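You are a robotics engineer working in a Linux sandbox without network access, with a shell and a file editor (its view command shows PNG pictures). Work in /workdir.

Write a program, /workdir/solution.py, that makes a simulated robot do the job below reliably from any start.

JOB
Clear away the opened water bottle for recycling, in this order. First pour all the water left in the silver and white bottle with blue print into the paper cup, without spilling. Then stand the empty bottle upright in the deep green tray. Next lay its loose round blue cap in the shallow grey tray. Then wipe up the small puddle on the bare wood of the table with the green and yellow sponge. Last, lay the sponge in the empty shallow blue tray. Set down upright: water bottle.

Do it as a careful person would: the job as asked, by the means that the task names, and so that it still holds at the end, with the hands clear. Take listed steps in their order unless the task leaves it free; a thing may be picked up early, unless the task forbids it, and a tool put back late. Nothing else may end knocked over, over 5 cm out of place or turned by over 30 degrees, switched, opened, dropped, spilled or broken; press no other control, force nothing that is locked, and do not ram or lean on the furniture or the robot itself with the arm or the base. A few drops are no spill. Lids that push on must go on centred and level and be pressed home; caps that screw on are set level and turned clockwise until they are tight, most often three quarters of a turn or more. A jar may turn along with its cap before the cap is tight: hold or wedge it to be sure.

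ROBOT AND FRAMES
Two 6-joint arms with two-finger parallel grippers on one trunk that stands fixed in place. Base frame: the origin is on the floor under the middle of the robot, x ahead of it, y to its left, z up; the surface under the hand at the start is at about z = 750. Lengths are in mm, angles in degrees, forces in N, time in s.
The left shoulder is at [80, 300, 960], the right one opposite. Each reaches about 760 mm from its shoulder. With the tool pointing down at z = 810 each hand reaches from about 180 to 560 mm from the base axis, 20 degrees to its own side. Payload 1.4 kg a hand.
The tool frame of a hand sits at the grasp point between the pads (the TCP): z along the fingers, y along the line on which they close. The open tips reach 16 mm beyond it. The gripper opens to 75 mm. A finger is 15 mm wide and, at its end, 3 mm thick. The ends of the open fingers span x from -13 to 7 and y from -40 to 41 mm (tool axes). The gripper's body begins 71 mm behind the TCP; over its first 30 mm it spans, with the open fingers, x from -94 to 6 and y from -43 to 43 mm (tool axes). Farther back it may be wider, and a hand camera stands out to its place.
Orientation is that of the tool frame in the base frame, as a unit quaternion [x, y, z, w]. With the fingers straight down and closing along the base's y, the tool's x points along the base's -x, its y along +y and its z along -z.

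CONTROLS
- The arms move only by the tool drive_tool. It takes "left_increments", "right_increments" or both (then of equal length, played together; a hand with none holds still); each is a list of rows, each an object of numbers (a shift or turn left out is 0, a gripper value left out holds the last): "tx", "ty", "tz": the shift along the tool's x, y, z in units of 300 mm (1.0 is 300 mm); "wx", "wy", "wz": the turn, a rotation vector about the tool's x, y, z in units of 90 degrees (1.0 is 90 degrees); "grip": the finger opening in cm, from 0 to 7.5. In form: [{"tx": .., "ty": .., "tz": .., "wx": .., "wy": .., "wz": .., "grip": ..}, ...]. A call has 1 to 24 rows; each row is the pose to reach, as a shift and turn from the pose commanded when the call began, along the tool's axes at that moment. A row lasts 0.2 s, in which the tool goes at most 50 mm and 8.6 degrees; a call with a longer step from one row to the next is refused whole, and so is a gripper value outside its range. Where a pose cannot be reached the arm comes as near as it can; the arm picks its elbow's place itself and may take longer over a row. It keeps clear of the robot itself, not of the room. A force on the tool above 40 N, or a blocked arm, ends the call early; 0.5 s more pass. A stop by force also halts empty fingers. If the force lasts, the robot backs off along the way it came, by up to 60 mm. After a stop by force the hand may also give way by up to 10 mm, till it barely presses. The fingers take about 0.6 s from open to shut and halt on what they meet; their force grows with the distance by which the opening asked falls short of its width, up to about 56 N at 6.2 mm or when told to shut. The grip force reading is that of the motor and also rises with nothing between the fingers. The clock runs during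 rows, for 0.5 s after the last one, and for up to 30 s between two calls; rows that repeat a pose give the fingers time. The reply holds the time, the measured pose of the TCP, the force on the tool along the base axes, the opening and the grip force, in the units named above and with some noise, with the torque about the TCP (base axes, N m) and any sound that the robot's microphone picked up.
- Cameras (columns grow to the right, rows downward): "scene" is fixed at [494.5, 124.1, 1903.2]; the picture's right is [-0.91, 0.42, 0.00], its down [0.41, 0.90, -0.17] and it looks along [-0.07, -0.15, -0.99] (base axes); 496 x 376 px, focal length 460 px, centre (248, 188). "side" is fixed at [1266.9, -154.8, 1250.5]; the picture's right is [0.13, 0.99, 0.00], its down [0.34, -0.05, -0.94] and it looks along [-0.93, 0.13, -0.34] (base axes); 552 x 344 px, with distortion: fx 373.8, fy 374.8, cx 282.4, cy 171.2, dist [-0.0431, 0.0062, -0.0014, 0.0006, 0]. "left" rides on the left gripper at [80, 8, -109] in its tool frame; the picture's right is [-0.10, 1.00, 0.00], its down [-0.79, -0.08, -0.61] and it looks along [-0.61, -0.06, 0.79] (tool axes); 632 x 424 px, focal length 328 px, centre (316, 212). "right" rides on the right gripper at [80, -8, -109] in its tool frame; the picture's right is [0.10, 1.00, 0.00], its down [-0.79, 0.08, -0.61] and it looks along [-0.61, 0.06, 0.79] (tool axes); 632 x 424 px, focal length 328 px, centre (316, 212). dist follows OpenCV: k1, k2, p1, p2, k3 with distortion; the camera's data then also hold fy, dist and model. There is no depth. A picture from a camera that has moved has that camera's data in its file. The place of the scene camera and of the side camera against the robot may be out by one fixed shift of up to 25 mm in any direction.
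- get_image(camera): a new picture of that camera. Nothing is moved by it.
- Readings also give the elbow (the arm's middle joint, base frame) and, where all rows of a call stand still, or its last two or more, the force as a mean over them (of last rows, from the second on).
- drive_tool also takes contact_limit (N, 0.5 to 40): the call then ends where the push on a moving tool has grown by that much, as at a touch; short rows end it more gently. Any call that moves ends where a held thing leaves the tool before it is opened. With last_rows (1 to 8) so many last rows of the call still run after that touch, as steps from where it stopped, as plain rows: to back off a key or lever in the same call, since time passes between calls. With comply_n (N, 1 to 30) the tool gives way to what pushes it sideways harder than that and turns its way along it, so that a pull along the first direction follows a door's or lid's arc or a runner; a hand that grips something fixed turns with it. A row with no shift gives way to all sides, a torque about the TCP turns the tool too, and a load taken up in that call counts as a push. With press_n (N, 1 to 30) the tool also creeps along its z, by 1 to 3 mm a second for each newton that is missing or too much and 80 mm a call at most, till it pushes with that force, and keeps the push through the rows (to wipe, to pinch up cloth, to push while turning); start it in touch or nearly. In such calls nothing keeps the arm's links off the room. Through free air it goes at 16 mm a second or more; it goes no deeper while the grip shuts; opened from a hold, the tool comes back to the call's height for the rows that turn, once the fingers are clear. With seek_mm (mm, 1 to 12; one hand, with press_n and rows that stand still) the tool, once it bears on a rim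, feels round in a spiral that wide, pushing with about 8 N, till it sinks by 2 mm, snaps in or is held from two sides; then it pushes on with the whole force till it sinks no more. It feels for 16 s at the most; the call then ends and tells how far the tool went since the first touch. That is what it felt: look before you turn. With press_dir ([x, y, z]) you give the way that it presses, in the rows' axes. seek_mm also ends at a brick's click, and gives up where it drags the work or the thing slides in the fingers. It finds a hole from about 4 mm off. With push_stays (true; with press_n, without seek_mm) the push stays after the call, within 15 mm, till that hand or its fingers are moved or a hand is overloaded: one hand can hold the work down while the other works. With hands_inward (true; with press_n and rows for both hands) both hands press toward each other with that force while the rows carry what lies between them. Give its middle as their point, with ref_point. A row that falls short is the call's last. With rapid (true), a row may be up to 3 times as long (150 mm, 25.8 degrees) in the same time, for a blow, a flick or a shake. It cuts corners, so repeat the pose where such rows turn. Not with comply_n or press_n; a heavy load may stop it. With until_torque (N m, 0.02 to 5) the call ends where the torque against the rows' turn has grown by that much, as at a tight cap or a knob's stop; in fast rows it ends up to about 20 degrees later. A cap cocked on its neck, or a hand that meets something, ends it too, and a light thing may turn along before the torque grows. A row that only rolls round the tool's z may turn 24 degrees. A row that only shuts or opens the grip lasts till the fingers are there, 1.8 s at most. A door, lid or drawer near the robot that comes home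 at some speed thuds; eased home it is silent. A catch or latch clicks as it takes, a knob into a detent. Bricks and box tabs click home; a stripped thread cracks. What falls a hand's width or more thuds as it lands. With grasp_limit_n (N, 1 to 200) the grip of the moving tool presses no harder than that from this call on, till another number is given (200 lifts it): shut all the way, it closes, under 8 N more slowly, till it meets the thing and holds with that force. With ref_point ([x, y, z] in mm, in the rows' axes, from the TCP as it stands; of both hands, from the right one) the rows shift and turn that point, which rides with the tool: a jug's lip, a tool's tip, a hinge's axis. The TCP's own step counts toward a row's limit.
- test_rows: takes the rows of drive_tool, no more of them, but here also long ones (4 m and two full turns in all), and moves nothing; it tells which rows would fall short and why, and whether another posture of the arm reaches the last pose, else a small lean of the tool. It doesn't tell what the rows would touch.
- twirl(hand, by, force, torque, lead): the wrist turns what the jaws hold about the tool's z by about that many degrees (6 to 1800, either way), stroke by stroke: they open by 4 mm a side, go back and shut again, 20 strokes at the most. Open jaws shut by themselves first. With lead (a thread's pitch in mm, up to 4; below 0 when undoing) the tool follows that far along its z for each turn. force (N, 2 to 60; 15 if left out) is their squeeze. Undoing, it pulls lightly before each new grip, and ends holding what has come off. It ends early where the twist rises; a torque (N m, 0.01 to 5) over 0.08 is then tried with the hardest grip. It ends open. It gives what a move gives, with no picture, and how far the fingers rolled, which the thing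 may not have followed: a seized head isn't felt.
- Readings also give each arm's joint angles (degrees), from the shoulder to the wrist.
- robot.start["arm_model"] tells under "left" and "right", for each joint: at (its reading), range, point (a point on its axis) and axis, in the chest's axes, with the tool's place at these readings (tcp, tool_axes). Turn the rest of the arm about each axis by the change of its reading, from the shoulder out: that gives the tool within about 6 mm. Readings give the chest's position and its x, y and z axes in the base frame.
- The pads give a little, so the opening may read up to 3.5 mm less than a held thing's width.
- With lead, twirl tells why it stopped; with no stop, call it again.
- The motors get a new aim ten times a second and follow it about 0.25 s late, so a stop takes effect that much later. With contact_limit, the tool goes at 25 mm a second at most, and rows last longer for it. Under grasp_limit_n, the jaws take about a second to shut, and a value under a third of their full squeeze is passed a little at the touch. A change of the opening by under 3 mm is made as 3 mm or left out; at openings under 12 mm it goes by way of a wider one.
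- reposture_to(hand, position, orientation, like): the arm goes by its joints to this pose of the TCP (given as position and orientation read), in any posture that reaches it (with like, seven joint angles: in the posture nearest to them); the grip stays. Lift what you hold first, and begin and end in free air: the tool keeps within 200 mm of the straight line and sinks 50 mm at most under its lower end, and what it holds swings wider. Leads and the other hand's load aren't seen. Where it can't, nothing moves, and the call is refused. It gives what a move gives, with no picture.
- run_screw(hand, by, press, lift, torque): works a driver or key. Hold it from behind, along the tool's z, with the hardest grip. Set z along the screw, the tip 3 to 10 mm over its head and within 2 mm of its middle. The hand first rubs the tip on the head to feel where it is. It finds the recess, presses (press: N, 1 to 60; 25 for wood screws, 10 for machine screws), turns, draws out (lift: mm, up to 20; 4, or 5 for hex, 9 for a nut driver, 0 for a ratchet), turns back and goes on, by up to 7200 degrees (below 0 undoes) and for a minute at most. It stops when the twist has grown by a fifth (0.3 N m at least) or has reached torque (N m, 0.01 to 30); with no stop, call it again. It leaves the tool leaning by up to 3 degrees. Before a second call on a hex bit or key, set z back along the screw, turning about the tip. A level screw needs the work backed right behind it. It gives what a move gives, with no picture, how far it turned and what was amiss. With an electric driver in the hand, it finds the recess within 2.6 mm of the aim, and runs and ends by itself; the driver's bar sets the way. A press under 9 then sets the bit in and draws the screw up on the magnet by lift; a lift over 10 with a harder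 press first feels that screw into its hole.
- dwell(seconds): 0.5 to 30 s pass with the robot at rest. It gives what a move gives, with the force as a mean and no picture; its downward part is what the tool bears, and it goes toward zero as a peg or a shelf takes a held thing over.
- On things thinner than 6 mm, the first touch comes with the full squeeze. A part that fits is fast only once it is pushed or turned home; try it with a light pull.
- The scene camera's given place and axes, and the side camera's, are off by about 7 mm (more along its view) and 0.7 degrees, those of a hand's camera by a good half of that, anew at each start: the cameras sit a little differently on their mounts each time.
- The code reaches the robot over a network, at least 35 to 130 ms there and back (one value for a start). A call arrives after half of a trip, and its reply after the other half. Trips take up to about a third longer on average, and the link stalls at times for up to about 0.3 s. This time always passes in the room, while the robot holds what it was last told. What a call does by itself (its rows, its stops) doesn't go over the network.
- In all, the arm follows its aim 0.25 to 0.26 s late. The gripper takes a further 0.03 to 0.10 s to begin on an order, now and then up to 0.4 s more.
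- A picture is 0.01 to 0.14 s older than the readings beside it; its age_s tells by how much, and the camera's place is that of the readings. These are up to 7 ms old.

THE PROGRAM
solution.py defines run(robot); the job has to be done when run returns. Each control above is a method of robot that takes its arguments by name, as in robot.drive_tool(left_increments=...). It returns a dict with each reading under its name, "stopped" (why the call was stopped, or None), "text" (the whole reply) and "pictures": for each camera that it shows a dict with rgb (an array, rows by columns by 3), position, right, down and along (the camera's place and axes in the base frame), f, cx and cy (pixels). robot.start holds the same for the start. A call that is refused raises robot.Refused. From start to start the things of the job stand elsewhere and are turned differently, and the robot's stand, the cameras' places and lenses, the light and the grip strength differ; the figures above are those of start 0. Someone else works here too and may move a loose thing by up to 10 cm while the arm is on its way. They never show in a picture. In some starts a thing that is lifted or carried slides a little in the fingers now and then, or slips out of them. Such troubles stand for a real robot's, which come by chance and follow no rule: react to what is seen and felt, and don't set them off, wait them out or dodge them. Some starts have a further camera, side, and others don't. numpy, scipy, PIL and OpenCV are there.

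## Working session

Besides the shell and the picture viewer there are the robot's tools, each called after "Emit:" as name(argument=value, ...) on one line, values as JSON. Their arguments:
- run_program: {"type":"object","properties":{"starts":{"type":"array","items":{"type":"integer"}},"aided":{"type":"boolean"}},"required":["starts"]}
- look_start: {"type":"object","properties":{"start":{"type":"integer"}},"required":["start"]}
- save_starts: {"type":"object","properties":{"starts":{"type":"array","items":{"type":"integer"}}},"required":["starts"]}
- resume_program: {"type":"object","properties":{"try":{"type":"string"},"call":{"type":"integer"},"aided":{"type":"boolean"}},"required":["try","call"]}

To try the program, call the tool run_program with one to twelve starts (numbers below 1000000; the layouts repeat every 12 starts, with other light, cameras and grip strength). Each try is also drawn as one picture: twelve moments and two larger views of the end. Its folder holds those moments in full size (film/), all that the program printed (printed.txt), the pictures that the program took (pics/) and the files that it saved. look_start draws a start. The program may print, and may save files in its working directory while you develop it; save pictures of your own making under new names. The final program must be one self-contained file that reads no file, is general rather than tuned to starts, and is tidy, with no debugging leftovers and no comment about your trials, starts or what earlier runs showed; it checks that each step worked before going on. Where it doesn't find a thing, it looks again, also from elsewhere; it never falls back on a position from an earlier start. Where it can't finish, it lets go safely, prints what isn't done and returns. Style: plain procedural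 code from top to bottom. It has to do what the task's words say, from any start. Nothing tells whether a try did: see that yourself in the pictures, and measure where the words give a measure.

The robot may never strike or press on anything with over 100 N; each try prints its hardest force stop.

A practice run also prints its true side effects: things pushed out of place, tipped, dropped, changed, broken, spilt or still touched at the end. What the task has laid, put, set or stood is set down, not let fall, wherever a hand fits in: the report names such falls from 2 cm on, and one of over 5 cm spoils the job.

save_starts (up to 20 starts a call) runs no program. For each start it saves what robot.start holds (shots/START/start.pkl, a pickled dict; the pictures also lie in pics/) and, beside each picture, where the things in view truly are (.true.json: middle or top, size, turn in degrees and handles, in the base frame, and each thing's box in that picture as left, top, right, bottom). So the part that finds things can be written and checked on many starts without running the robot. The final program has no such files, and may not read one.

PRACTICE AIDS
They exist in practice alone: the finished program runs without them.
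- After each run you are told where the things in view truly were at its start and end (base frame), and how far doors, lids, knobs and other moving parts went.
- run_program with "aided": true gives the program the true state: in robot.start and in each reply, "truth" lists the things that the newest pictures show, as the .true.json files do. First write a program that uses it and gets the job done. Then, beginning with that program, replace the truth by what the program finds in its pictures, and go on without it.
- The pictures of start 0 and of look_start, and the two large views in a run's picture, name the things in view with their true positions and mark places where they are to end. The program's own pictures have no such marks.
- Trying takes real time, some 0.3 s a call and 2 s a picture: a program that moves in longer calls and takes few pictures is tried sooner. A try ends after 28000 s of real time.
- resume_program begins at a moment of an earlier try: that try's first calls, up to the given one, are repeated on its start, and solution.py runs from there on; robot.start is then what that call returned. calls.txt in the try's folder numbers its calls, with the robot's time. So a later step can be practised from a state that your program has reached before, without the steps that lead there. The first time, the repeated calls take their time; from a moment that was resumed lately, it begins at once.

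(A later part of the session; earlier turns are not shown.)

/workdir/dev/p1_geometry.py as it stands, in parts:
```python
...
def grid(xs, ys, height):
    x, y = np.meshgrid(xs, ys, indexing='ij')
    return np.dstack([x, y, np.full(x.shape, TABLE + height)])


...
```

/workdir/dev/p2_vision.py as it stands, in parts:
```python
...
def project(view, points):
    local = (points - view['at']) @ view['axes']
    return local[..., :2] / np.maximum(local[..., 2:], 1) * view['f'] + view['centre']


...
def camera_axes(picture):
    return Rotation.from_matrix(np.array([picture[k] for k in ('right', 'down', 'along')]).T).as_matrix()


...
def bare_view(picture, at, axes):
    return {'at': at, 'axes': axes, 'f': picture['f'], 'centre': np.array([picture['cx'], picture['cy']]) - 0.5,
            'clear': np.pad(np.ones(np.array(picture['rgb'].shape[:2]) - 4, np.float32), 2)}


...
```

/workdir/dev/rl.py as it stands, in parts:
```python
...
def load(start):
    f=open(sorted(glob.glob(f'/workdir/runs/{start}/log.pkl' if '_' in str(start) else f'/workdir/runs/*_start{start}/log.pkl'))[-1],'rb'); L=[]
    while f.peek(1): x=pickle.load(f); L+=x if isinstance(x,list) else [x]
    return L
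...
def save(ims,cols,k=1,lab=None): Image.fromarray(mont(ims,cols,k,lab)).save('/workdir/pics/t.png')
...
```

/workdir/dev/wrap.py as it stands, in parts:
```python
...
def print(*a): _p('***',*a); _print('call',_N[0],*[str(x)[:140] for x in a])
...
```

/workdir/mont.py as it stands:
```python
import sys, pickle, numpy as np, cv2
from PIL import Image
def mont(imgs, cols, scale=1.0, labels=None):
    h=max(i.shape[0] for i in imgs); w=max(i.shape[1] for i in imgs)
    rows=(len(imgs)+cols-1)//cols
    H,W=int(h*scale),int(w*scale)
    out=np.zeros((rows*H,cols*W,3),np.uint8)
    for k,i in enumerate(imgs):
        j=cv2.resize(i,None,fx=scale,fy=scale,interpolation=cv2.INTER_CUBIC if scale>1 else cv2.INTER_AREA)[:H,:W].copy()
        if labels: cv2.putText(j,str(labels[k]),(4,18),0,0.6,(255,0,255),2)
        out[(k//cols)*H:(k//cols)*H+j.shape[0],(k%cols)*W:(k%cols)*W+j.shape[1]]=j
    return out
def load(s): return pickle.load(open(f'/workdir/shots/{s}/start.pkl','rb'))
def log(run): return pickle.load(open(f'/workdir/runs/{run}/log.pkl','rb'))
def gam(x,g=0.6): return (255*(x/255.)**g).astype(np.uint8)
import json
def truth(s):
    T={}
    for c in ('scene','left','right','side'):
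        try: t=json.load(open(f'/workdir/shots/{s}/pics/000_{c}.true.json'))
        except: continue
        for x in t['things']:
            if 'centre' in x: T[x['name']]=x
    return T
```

```bash
cd /workdir && cat > dev/t1003.py <<'EOF'
from rl import *
import json,os
def flat(p):
    c=json.load(open(p[:-4]+'.json')); rgb=np.array(Image.open(p).convert('RGB'))
    c=c.get('camera',c) if isinstance(c.get('camera'),dict) else c
    pic={**c,'rgb':rgb}; v=bare_view(pic,np.array(c['position']),camera_axes(pic))
    g=grid(np.arange(690,370,-1.0),np.arange(170,-270,-1.0),0)
    return cv2.remap(rgb,*project(v,g).astype(np.float32).transpose(2,0,1),cv2.INTER_CUBIC)
d=sys.argv[1]
ps=sorted(glob.glob(d+'/pics/*scene.png'),key=lambda p:int(os.path.basename(p).split('_')[0]))
print([os.path.basename(p) for p in ps])
keep=[p for p in ps if int(os.path.basename(p).split('_')[0]) not in (17,18,19)]
save([flat(p) for p in keep][:16],4,0.9,[os.path.basename(p) for p in keep][:16])
EOF
./py dev/t1003.py runs/030_start1003 && cp pics/t.png pics/t1003.png; ls runs/030_start1003/pics/*.png | tail -40 | xargs -n1 basename | tr '\n' ' '; echo; ls runs/030_start1003/film
```

```text
['000_scene.png', '016_scene.png', '017_scene.png', '018_scene.png', '019_scene.png', '020_scene.png', '050_scene.png', '103_scene.png', '108_scene.png', '110_scene.png', '112_scene.png', '141_scene.png', '159_scene.png', '187_scene.png', '207_scene.png', '210_scene.png', '213_scene.png', '282_scene.png', '285_scene.png', '320_scene.png', '323_scene.png', '325_scene.png', '357_scene.png', '358_scene.png', '359_scene.png']
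143_right.png 145_right.png 150_right.png 159_scene.png 161_right.png 163_right.png 167_right.png 185_right.png 187_scene.png 189_right.png 191_right.png 196_right.png 204_right.png 206_right.png 207_scene.png 209_right.png 210_scene.png 212_right.png 213_scene.png 279_right.png 281_right.png 282_scene.png 284_right.png 285_scene.png 317_right.png 319_right.png 320_scene.png 322_right.png 323_scene.png 324_right.png 325_scene.png 327_right.png 329_right.png 330_right.png 334_right.png 335_right.png 355_right.png 357_scene.png 358_scene.png 359_scene.png 
00_0s.png
01_30s.png
02_59s.png
03_104s.png
04_145s.png
05_184s.png
06_236s.png
07_296s.png
08_390s.png
09_420s.png
10_455s.png
11_455s.png
```

View /workdir/pics/t1003.png

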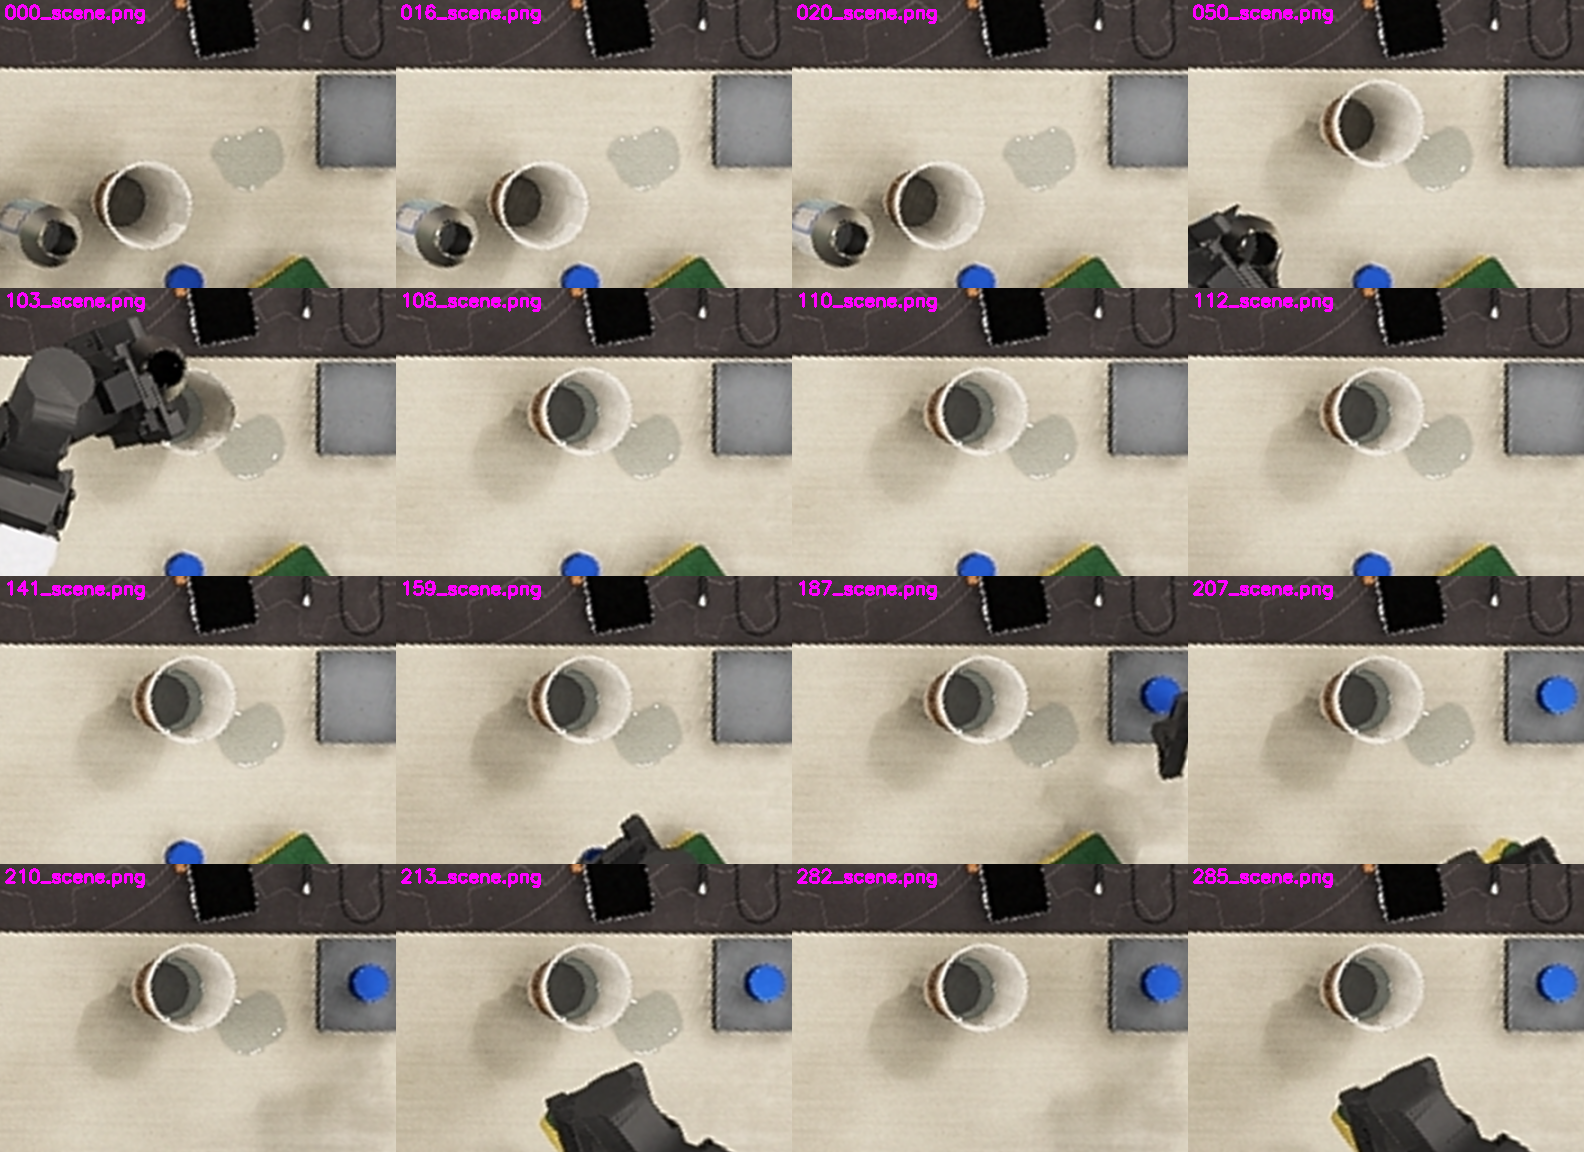

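```bash
cd /workdir && cat > dev/tshow.py <<'EOF'
from rl import *
import os
ps=sys.argv[3:]
save([np.array(Image.open(p).convert('RGB')) for p in ps],int(sys.argv[1]),float(sys.argv[2]),[os.path.basename(p) for p in ps])
EOF
P=runs/030_start1003/pics; ./py dev/tshow.py 3 0.8 $P/022_left.png $P/025_left.png $P/029_left.png $P/035_left.png $P/043_left.png $P/049_left.png && cp pics/t.png pics/t1003b.png
sed -n 18,52p runs/030_start1003/calls.txt | cut -c1-200
ls runs/030_start1006/pics/*.png | xargs -n1 basename | awk -F_ '$1>300' | tr '\n' ' '
P=runs/030_start1006/pics; ./py dev/tshow.py 3 0.8 $P/325_right.png $P/348_right.png $P/354_right.png $P/357_right.png $P/385_right.png $P/407_right.png && cp pics/t.png pics/t1006.png
```

```text
18 30.6 s get_image
19 34.7 s drive_tool
20 34.7 s get_image
21 40.5 s drive_tool
22 40.6 s get_image
23 41.7 s drive_tool
24 42.5 s drive_tool
25 43.2 s drive_tool
26 43.3 s get_image
27 44.4 s drive_tool
28 45.2 s drive_tool
29 46.2 s drive_tool
30 46.9 s drive_tool
31 47.0 s get_image
32 48.1 s drive_tool
33 48.9 s drive_tool
34 49.7 s drive_tool
35 50.4 s drive_tool
36 51.4 s drive_tool
37 52.2 s drive_tool
38 52.2 s get_image
39 53.3 s drive_tool
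40 55.0 s drive_tool
41 55.0 s get_image
42 57.5 s drive_tool
43 57.6 s get_image
44 59.4 s get_image
45 66.9 s drive_tool
46 67.0 s get_image
47 69.6 s drive_tool
48 72.6 s drive_tool
49 72.7 s get_image
50 75.4 s drive_tool
51 75.4 s get_image
52 76.0 s get_image
309_right.png 311_right.png 312_scene.png 313_right.png 314_scene.png 316_right.png 318_right.png 319_right.png 324_right.png 325_right.png 348_right.png 349_scene.png 350_scene.png 352_right.png 354_right.png 355_scene.png 357_right.png 359_right.png 365_right.png 372_right.png 374_right.png 375_scene.png 377_right.png 379_right.png 380_right.png 384_right.png 385_right.png 407_right.png 409_scene.png 410_scene.png 411_scene.png 
```

View /workdir/pics/t1003b.png

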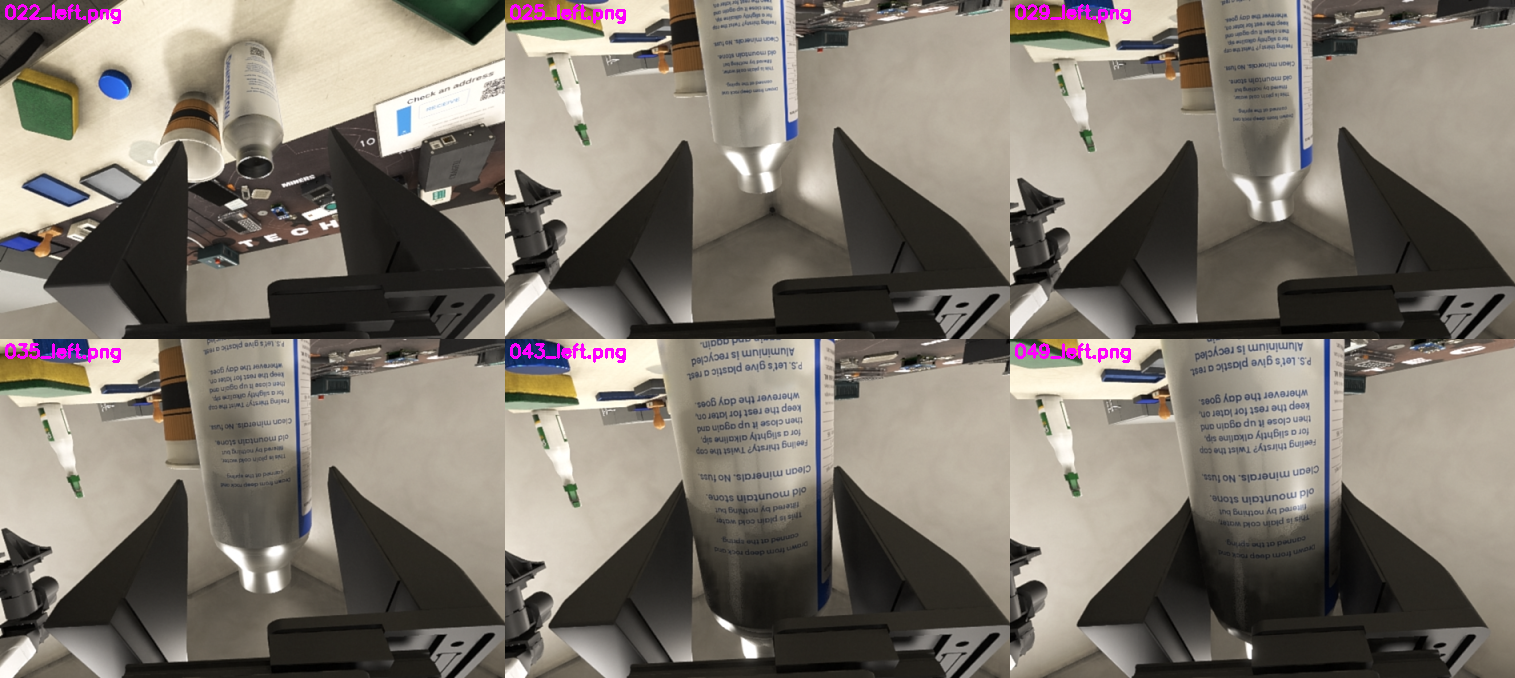

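View /workdir/pics/t1006.png

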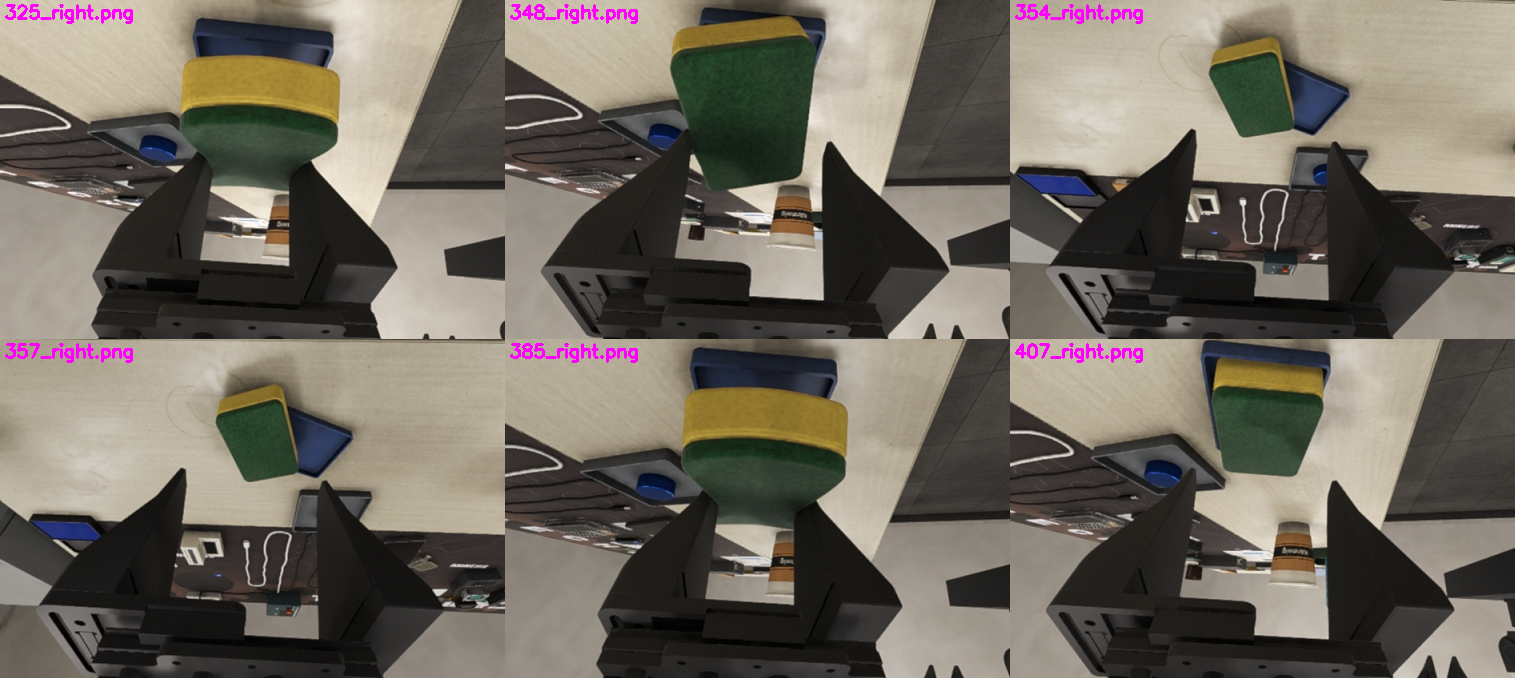

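```bash
cd /workdir && grep -n "^def " dev/p3_steps.py && sed -n '/^def take_sponge/,/^def run/p' dev/p3_steps.py
```

```text
4:def outward(hand, place, back, height, pitch, aside=0.0):
10:def survey(hand):
16:def search(seen, what):
33:def locate(name):
37:def view_from_above(hand, place, height=0.0, side=0):
47:def find(hand, name):
62:def stays(name, *cameras):
71:def aim(name, local):
75:def home_in(hand, name, local, within):
86:def is_home(name, margin=9.0):
92:def yaws_for(hand, name, place):
99:def pinch(name, yaw, pitch, beyond):
104:def close_on(hand, name, yaw):
122:def good_hold(hand):
130:def check_load(hand):
135:def fetch(hand, name):
160:def seated(hand, yaw, ahead=0.0, height=0.0, dip=0.0):
166:def facing_for(hand, tray):
175:def bear_down(hand, goal, depth):
192:def release(hand):
207:def put_aside(hand):
228:def seen_home(camera, name):
232:def check_in(hand, name):
239:def lay_in(name):
258:def tipped(cup, heading, twist, tilt):
269:def check_water():
280:def pour():
316:def stand_bottle():
332:def lay_cap():
337:def strokes_over(wet):
363:def wipe_over(wet):
383:def see_water():
401:def wipe():
417:def lay_sponge():
424:def note_puddle(camera):
431:def prepare():
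451:def clear_hands():
457:def confirm():
469:def withdraw():
479:def attempt(step, tries=5, after_trouble=False):
492:def run(robot):
```

```bash
cd /workdir && cat dev/p1_geometry.py; cat build.sh; cat dev/resume.py; ls dev
```

```text
"""Pour a bottle out into a cup, put bottle, cap and sponge in their trays and wipe up a puddle.

Lengths are in mm and angles in degrees. A pose is (position, rotation matrix), a place on the
table is (x, y, yaw). A check that fails raises RuntimeError, and the step is then tried anew.
"""
import cv2
import numpy as np
from scipy.spatial.transform import Rotation

TABLE = 750.0
TRAY_FLOOR = 2.0
WALL = 2.0
OPEN = 75.0
UP = np.array([0.0, 0.0, 1.0])
WORK_AREA = ((250, 700), (-580, 580))
CELL = 2.0
RED, BLUE, ANY = 0, 2, 3

SIDE = {'left': 1, 'right': -1}
LINKS = np.array([264.0, 252.2, 74.0])
KINK = 13.77
WRIST = np.array([-44.0, 0.0, -166.3])
JOINT_LOW = np.array([-148, -88, KINK + 12, -88, 2, -118])
JOINT_HIGH = np.array([173, 118, 175, 88, 178, 118])
# Outline of an open finger as the hand camera sees it, from the outer edge round the tip.
FINGER_OUTLINE = np.array([[7.5, 51.3, -31], [7.5, 43.8, -13], [7.5, 40.2, 9], [5, 38.5, 15.5],
                           [3, 37.5, 16.4], [-5, 37.5, 16.6], [-17.5, 37.5, 4], [-32, 37.5, -17]])

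# Each thing as a stack of level cuts: height, half length, half width, corner radius.
CUTS = {
    'bottle': [(z, r, r, r) for z, r in ((0, 28), (5, 31.5), (50, 31.5), (95, 31.5), (143.5, 31.5),
                                         (163.5, 17.2), (180, 16.8))],
    'cup': [(z, r, r, r) for z, r in ((0, 30), (18, 32.1), (52, 36.2), (86, 40.2), (112, 44.6))],
    'cap': [(z, r, r, r) for z, r in ((0, 19.7), (14, 19.7), (16, 18))],
    'sponge': [(0, 46.8, 32, 7), (3, 47.4, 32.6, 8), (28.5, 47.4, 32.6, 8), (31.4, 46, 31.3, 7)],
    'green tray': [(0, 75, 75, 5), (28, 75, 75, 5)],
    'grey tray': [(0, 52, 52, 5), (12, 52, 52, 5)],
    'blue tray': [(0, 52, 38, 5), (10, 52, 38, 5)],
}
# Lightness, blueness and greenness of each top against the wood's: (mean, spread).
COLOUR = {
    'bottle': ((0.2, 0.1, 0), (0.22, 0.6, 0.2)),
    'label': ((0.65, 0.2, 0), (0.4, 0.9, 0.3)),
    'cup': ((0.75, 0, 0), (0.5, 0.18, 0.08)),
    'cap': ((0.6, 1.35, -0.25), (0.65, 0.95, 0.45)),
    'sponge': ((0.33, 0.2, 0.52), (0.25, 0.25, 0.27)),
    'green tray': ((0.25, 0.22, 0.47), (0.25, 0.27, 0.27)),
    'grey tray': ((0.64, 0.18, -0.04), (0.25, 0.12, 0.08)),
    'blue tray': ((0.5, 0.8, -0.18), (0.38, 0.35, 0.2)),
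}

# How each thing is taken: height of the pinch, and ways as (pitch of the fingers, reach beyond the TCP).
GRASP = {'bottle': (102, ((18, -7), (26, -6), (34, 0))),
         'cap': (10.5, ((56, 9), (70, 9), (85, 9))),
         'sponge': (19, ((56, 9), (70, 9), (85, 9)))}
# How far a load may well shift along and turn about the tool's axes.
SLIP = {'bottle': (25, 4, 15, 8, 12, 8), 'sponge': (5, 2, 5, 5, 15, 5)}
# The sponge goes into its close-fitting tray toe first: (how far ahead, height, dip of the toe).
TOE_FIRST = ((-6, 20, 6), (-6, 8.5, 6), (2, 8.5, 6), (1, 1, 0))
HOME = {'bottle': 'green tray', 'cap': 'grey tray', 'sponge': 'blue tray'}
SPONGE_SQUEEZE = 44.0
SPONGE_SEAM = 26.0
WIPE_DEPTH = 10.0
# How far round the water there may be splashes too faint to see.
SPLASH = 10.0
# Ways to travel: (rise above the higher end, pull towards the shoulder for each mm of rise).
DETOURS = ((None, 0), (0, 0), (40, 0), (40, 0.5), (90, 0), (90, 0.5), (150, 0), (150, 0.5), (220, 0.4))

# What the robot knows at the moment; filled by run().
S = {}


# ---------------------------------------------------------------- geometry

def spin(vector):
    return cv2.Rodrigues(np.radians(np.asarray(vector, float)))[0]


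def turn_between(a, b):
    """The rotation vector, in the axes of a, that leads from a to b."""
    return np.degrees(Rotation.from_matrix(a.T @ b).as_rotvec())


def facing(yaw, pitch):
    """Tool axes with the fingers pointing along yaw and pitch below level, camera underneath."""
    return spin(UP * yaw) @ spin([0, 90 + pitch, 0])


def chain(outer, inner):
    return outer[0] + outer[1] @ inner[0], outer[1] @ inner[1]


def carry(frame, points):
    return frame[0] + points @ frame[1].T


def frame_at(place, yaw=0.0, height=0.0):
    return np.array([place[0], place[1], TABLE + height]), spin(UP * (place[2] + yaw))


def backed(goal, distance):
    return goal[0] - distance * goal[1][:, 2], goal[1]


def raised(goal, height):
    return goal[0] + height * UP, goal[1]


def apart(a, b):
    return np.hypot(a[0] - b[0], a[1] - b[1])


def near(a, b, within):
    return np.linalg.norm(a[0] - b[0]) < within and np.linalg.norm(turn_between(a[1], b[1])) < within


def symmetry(name):
    """The turn after which a thing looks the same; 0 for a round one."""
    _, length, width, corner = CUTS[name][0]
    return 0 if length == corner else 90 if length == width else 180


def rim_distance(x, y, length, width, corner):
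    u, v = abs(x) - length + corner, abs(y) - width + corner
    return np.hypot(np.maximum(u, 0), np.maximum(v, 0)) + np.minimum(np.maximum(u, v), 0) - corner


def gap_to(name, points):
    """How far points, given in a thing's own frame, lie outside it."""
    cuts, height = np.array(CUTS[name]), points[..., 2]
    size = [np.interp(height, cuts[:, 0], cuts[:, k]) for k in (1, 2, 3)]
    beside, above = rim_distance(points[..., 0], points[..., 1], *size), np.maximum(height - cuts[-1, 0], -height)
    return np.hypot(np.maximum(beside, 0), np.maximum(above, 0)) + np.minimum(np.maximum(beside, above), 0)


def beyond_rim(tray, points):
    origin, axes = frame_at(S['places'][tray])
    local = (points - origin) @ axes
    return rim_distance(local[..., 0], local[..., 1], *CUTS[tray][0][1:]) + WALL


def tray_under(name, place):
    trays = [tray for tray in S['places'] if 'tray' in tray and 'tray' not in name]
    return next((tray for tray in trays if beyond_rim(tray, frame_at(place)[0]) < 0), None)


def frame_of(name, place):
    return frame_at(place, 0, TRAY_FLOOR if tray_under(name, place) else 0)


def shell(cuts):
    angles = np.radians(np.arange(5, 360, 10))
    c, s = np.cos(angles), np.sin(angles)
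    return np.vstack([np.c_[(a - r) * np.sign(c) + r * c, (b - r) * np.sign(s) + r * s, z + 0 * c]
                      for z, a, b, r in cuts])


def grid(xs, ys, height):
    x, y = np.meshgrid(xs, ys, indexing='ij')
    return np.dstack([x, y, np.full(x.shape, TABLE + height)])


# ---------------------------------------------------------------- the arms

def shoulder(hand):
    return S['chest'] + [60, 300 * SIDE[hand], 0]


def bearing(hand, point):
    x, y = point[:2] - shoulder(hand)[:2]
    return np.degrees(np.arctan2(y, x))


def lean(hand, point):
    """The turn from the tool axes that the motors read to those that its camera has shown."""
    return spin(spin(UP * bearing(hand, point)) @ S['tilt'][hand])


def as_true(hand, position, axes):
    wrist = position + axes @ WRIST
    axes = lean(hand, wrist) @ axes
    return wrist + S['shift'][hand] - axes @ WRIST, axes


def as_read(hand, position, axes):
    wrist = position + axes @ WRIST - S['shift'][hand]
    axes = lean(hand, wrist).T @ axes
    return wrist - axes @ WRIST, axes


def reading(hand):
    now = S['readings']
    return (np.array(now[hand + '_position']),
            Rotation.from_quat(now[hand + '_orientation']).as_matrix())


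def pose(hand):
    return as_true(hand, *reading(hand))


def opening(hand):
    return S['readings'][hand + '_grip_width']


def joints(hand, goal):
    """Joint angles for a tool pose; beyond reach, the elbow reads less than straight."""
    position, axes = as_read(hand, *goal)
    side, wrist, along = SIDE[hand], position + axes @ WRIST - shoulder(hand), axes[:, 2]
    azimuth = np.arctan2(wrist[1], wrist[0])
    out = np.array([np.cos(azimuth), np.sin(azimuth), 0])
    across = np.array([-out[1], out[0], 0])
    slope = (np.arctan2(along @ out, along[2]) + 1.2) % (2 * np.pi) - 1.2
    level = out * np.cos(slope) - UP * np.sin(slope)
    r, h = wrist @ out - 20 - LINKS[2] * np.sin(slope), wrist[2] - LINKS[2] * np.cos(slope)
    cosine = (r * r + h * h - LINKS[0] ** 2 - LINKS[1] ** 2) / (2 * LINKS[0] * LINKS[1])
    bend = np.arccos(np.clip(cosine, -1, 1)) - max(cosine - 1, 0)
    upper = np.arctan2(r, h) - np.arctan2(LINKS[1] * np.sin(bend), LINKS[0] + LINKS[1] * np.cos(bend))
    angles = [-side * azimuth, upper, bend, slope - upper - bend,
              side * np.arcsin(np.clip(along @ across, -1, 1)),
              side * np.arctan2(level @ axes[:, 1], level @ axes[:, 0])]
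    return np.degrees(angles) + [0, 0, KINK, -KINK, 90, 0]


def posture(hand, angles):
    """The tool pose for these joint angles, and the joints' places from shoulder to wrist."""
    side = SIDE[hand]
    slopes = np.radians(np.cumsum(angles[1:4]) - [0, KINK, 0])
    plane = spin(UP * -side * angles[0])
    links = np.c_[LINKS * np.sin(slopes), np.zeros(3), LINKS * np.cos(slopes)]
    bones = shoulder(hand) + np.cumsum(np.vstack([[20, 0, 0], links]), axis=0) @ plane.T
    axes = (plane @ spin([0, np.degrees(slopes[2]), 0]) @ spin([side * (90 - angles[4]), 0, 0])
            @ spin(UP * -side * angles[5]))
    return as_true(hand, bones[-1] - axes @ WRIST, axes), bones + S['shift'][hand]


def joint_room(hand, path):
    angles = np.array([joints(hand, goal) for goal in path])
    return min((angles - JOINT_LOW).min(), (JOINT_HIGH - angles).min())


def rod(radius, *corners):
    points = np.vstack([np.linspace(a, b, 5) for a, b in zip(corners, corners[1:])])
    return np.c_[points, np.full(len(points), radius)]


def hand_parts(hand, width=None):
    """The gripper as clusters of balls (x, y, z, r) in tool axes: with its load, or empty at a width."""
    h = (opening(hand) if width is None else width) / 2
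    w = max(h + 17, 35)
    parts = [rod(1.5, (6, s * (h + 27), -64), (6, s * (h + 7), -14), (4, s * (h + 1), 15),
                 (-5, s * (h + 1), 16), (-33, s * (h + 1), -18), (-92, s * (h + 1), -64))
             for s in (1, -1)]
    parts.append(rod(11, (-4, w, -73), (-84, w, -73), (-84, -w, -73), (-4, -w, -73), (-4, w, -73)))
    parts.append(rod(36, (-44, 0, -115), WRIST))
    parts.append(rod(17, (82, 8 * SIDE[hand], -113), (20, 0, -135)))
    if S['held'][hand] and width is None:
        position, axes = S['hold'][hand]
        points = (shell(CUTS[S['held'][hand]]) - position) @ axes
        parts.append(np.c_[points, np.ones(len(points))])
    return parts


def arm_parts(hand, goal):
    bones = posture(hand, joints(hand, goal))[1]
    return [rod(45, a, b) for a, b in zip(bones, bones[1:])]


def lying():
    return {name: place for name, place in S['places'].items() if name not in S['held'].values()}


def free_room(hand, path, ignore=(), width=None):
    """For each pose, the gap between the arm with its load and the nearest thing."""
    parts = np.vstack(hand_parts(hand, width))
    balls = np.array([np.vstack([np.c_[carry(goal, parts[:, :3]), parts[:, 3]], *arm_parts(hand, goal)])
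                      for goal in path])
    height = balls[..., 2] - TABLE
    gaps = np.full(height.shape, 999.0) if 'table' in ignore else height
    for name, place in lying().items():
        if name not in ignore:
            origin, axes = frame_at(place)
            gaps = np.minimum(gaps, gap_to(name, (balls[..., :3] - origin) @ axes))
    return (gaps - balls[..., 3]).min(axis=1)


def choose(hand, options, ignore, what, width=None):
    """Of options (choice, cost, poses), the choice that leaves most room to things and joints."""
    best, best_score = None, -np.inf
    for choice, cost, path in options:
        slack = joint_room(hand, path)
        if slack > 0:
            gap = free_room(hand, path, ignore, width).min()
            score = min(gap, 20) + 0.3 * min(gap, 45) + min(slack, 12) - cost
            if gap > 2 and score > best_score:
                best, best_score = choice, score
    if best is None:
        raise RuntimeError('no room or reach to ' + what)
    return best


# ---------------------------------------------------------------- moving

def line(start, goal, step=30.0, swing=6.0):
    shift, turn = goal[0] - start[0], turn_between(start[1], goal[1])
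    count = int(max(np.linalg.norm(shift) / step, np.linalg.norm(turn) / swing)) + 1
    return [(start[0] + shift * k, start[1] @ spin(turn * k)) for k in np.linspace(0, 1, count + 1)[1:]]


def arc(hand, start, goal, step, swing):
    """Poses from start to goal with all joints turning evenly, eased at both ends."""
    first, last = joints(hand, start), joints(hand, goal)
    shares = np.linspace(0, 1, 25)
    fine = [posture(hand, first + (last - first) * k)[0] for k in shares]
    rows = np.cumsum([0] + [max(np.linalg.norm(b[0] - a[0]) / step,
                                np.linalg.norm(turn_between(a[1], b[1])) / swing) + 1e-6
                            for a, b in zip(fine, fine[1:])])
    t = np.linspace(0, 1, int(1.3 * rows[-1]) + 2)[1:]
    eased = 0.45 * t + 0.55 * t * t * (3 - 2 * t)
    return [posture(hand, first + (last - first) * k)[0] for k in np.interp(eased * rows[-1], rows, shares)]


def send(hand, rows, **options):
    S['readings'] = reply = S['robot'].drive_tool(**{hand + '_increments': rows}, **options)
    return reply['stopped']


def drive(hand, path, restarts=4):
    """Play poses, counted from where the tool is, which takes up the joints' lag.

    The robot may take a soft sponge for lost; the move goes on if the fingers still squeeze it.
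    """
    poses = [reading(hand)] + [as_read(hand, *goal) for goal in path]
    for first in range(0, len(path), 24):
        origin, axes = poses[first]
        rows = [dict(zip(('tx', 'ty', 'tz', 'wx', 'wy', 'wz'),
                         np.r_[(p - origin) @ axes / 300, turn_between(axes, r) / 90].tolist()))
                for p, r in poses[first + 1:first + 25]]
        stopped = send(hand, rows)
        check_hold(hand)
        if stopped and 'left the tool' in stopped and S['held'][hand] == 'sponge' and restarts:
            here = pose(hand)
            rest = path[np.argmin([np.linalg.norm(p - here[0]) for p, _ in path]) + 2:] or path[-1:]
            drive(hand, line(here, rest[0], 8, 3) + rest[1:], restarts - 1)
            return
        if stopped:
            raise RuntimeError(f'the {hand} arm was stopped: {stopped}')


def slide(hand, goal, step=12.0):
    drive(hand, line(pose(hand), goal, step, step / 3))


def creep(hand, goal, within=2.0, step=8.0):
    """Go straight in short moves, each of which takes up what friction kept from the last."""
    for way in line(pose(hand), goal, step, step / 3):
        slide(hand, way)
    for _ in range(3):
        if near(pose(hand), goal, within):
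            return
        slide(hand, goal)


def travel(hand, goal):
    """Go to a pose by the lowest way that keeps clear of everything."""
    start = pose(hand)
    step, swing = {None: (42, 7.5), 'bottle': (20, 4)}.get(S['held'][hand], (30, 6))
    ends = free_room(hand, [start, goal])
    best, best_spare = None, -12.0
    for rise, pull in DETOURS:
        stops = [start, goal]
        if rise is not None:
            top = max(start[0][2], goal[0][2]) + rise
            stops[1:1] = [(p + (top - p[2]) * (UP - pull * spin(UP * bearing(hand, p))[:, 0]), r)
                          for p, r in (start, goal) if top - p[2] > 5]
        if stops[1:-1] and joint_room(hand, stops[1:-1]) < -2:
            continue
        path = [way for a, b in zip(stops, stops[1:]) for way in arc(hand, a, b, step, swing)]
        points = np.array([p for p, _ in path])
        wanted = np.min([gap + 0.25 * np.linalg.norm(points - end[0], axis=1)
                         for gap, end in zip(ends, (start, goal))], axis=0)
        spare = (free_room(hand, path) - np.minimum(wanted, 35)).min()
        if spare > best_spare:
            best, best_spare = path, spare
        if spare > -3:
            break
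    if best is None:
        raise RuntimeError(f'no clear way for the {hand} hand')
    drive(hand, best)


def grip(hand, width, force=200):
    send(hand, [{'grip': width / 10}] * 2, grasp_limit_n=force)


def let_go(hand, width=OPEN):
    name, S['held'][hand] = S['held'][hand], None
    if name:
        (position, axes), (offset, turn) = pose(hand), S['hold'][hand]
        own = axes @ turn.T
        yaw = np.degrees(np.arctan2(own[1, 0], own[0, 0])) if symmetry(name) else 0.0
        S['places'][name] = np.r_[(position - own @ offset)[:2], yaw]
    grip(hand, width)


def check_hold(hand):
    name = S['held'][hand]
    if name and (opening(hand) < 0.4 * CUTS[name][1][2] or S['readings'][hand + '_finger_force'] < 1.5):
        let_go(hand)
        raise RuntimeError(f'the {name} slipped out of the fingers')


def park(hand):
    """Swing a hand out to its side, keeping a bottle upright."""
    out = shoulder(hand), spin(UP * 60 * SIDE[hand])
    goal = chain(out, (np.array([220, 0, 60]), facing(0, 75)))
    if S['held'][hand] == 'bottle':
        goal = chain(out, chain((np.array([430, 0, 0]), np.eye(3)), S['hold'][hand]))
    if not near(pose(hand), goal, 30):
        travel(hand, goal)
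#!/bin/bash
cd /workdir; cat dev/p1_geometry.py <(echo) dev/p2_vision.py <(echo) dev/p3_steps.py > solution.py; [ "$1" = final ] || cat dev/wrap.py >> solution.py; python3 -m py_compile solution.py; rm -rf __pycache__; wc -l solution.py
from rl import *
import base64,os
L=load(sys.argv[1]); l=L[int(sys.argv[2])]; os.system('/workdir/build.sh')
open('/workdir/solution.py','a').write(f"\n_RESUME=({base64.b64encode(pickle.dumps(l['S']))!r},{sys.argv[3]!r})\n"); print('call',l['n'],l['who'])
all.sh
camerr.py
drill.py
e1.py
e2.py
e20.py
e21.py
e22.py
e23.py
e24.py
e25.py
e26.py
e3.py
e30.py
e31.py
e32.py
e33.py
ed.py
errmodel.py
fingerfit.py
fit0.py
gt.py
kin.py
layouts.pkl
mot.py
ov.py
p1_geometry.py
p1_geometry.v1
p2_vision.py
p3_steps.py
p3_steps.v1
pp.py
reach.py
reach2.py
rep.py
resume.py
rl.py
sim.py
simcase.py
slides.py
t1.py
t1003.py
tbear.py
tc3.py
tc4.py
tc5.py
tcup.py
tcup2.py
tcup3.py
tcupmove.py
tdrop.py
tend.py
tfaint.py
tfalse.py
tfin.py
tfind.py
thalo.py
thalo2.py
thalo3.py
thalo4.py
thalo5.py
tips.py
tload.py
tmem.py
tmount.py
tmoved.py
tov.py
tp.py
tpour.py
tq.py
tq2.py
tq3.py
tq4.py
treach.py
tseat.py
tshow.py
tslant.py
tslant2.py
tslide.py
tslide2.py
tv2.py
tvis.py
tw10.py
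tw11.py
tw3.py
tw4.py
tw5.py
tw6.py
tw7.py
tw8.py
tw9.py
tway.py
twet.py
twet2.py
tz3.py
tz4.py
tzoom.py
tzoom2.py
vis.py
wrap.py
```

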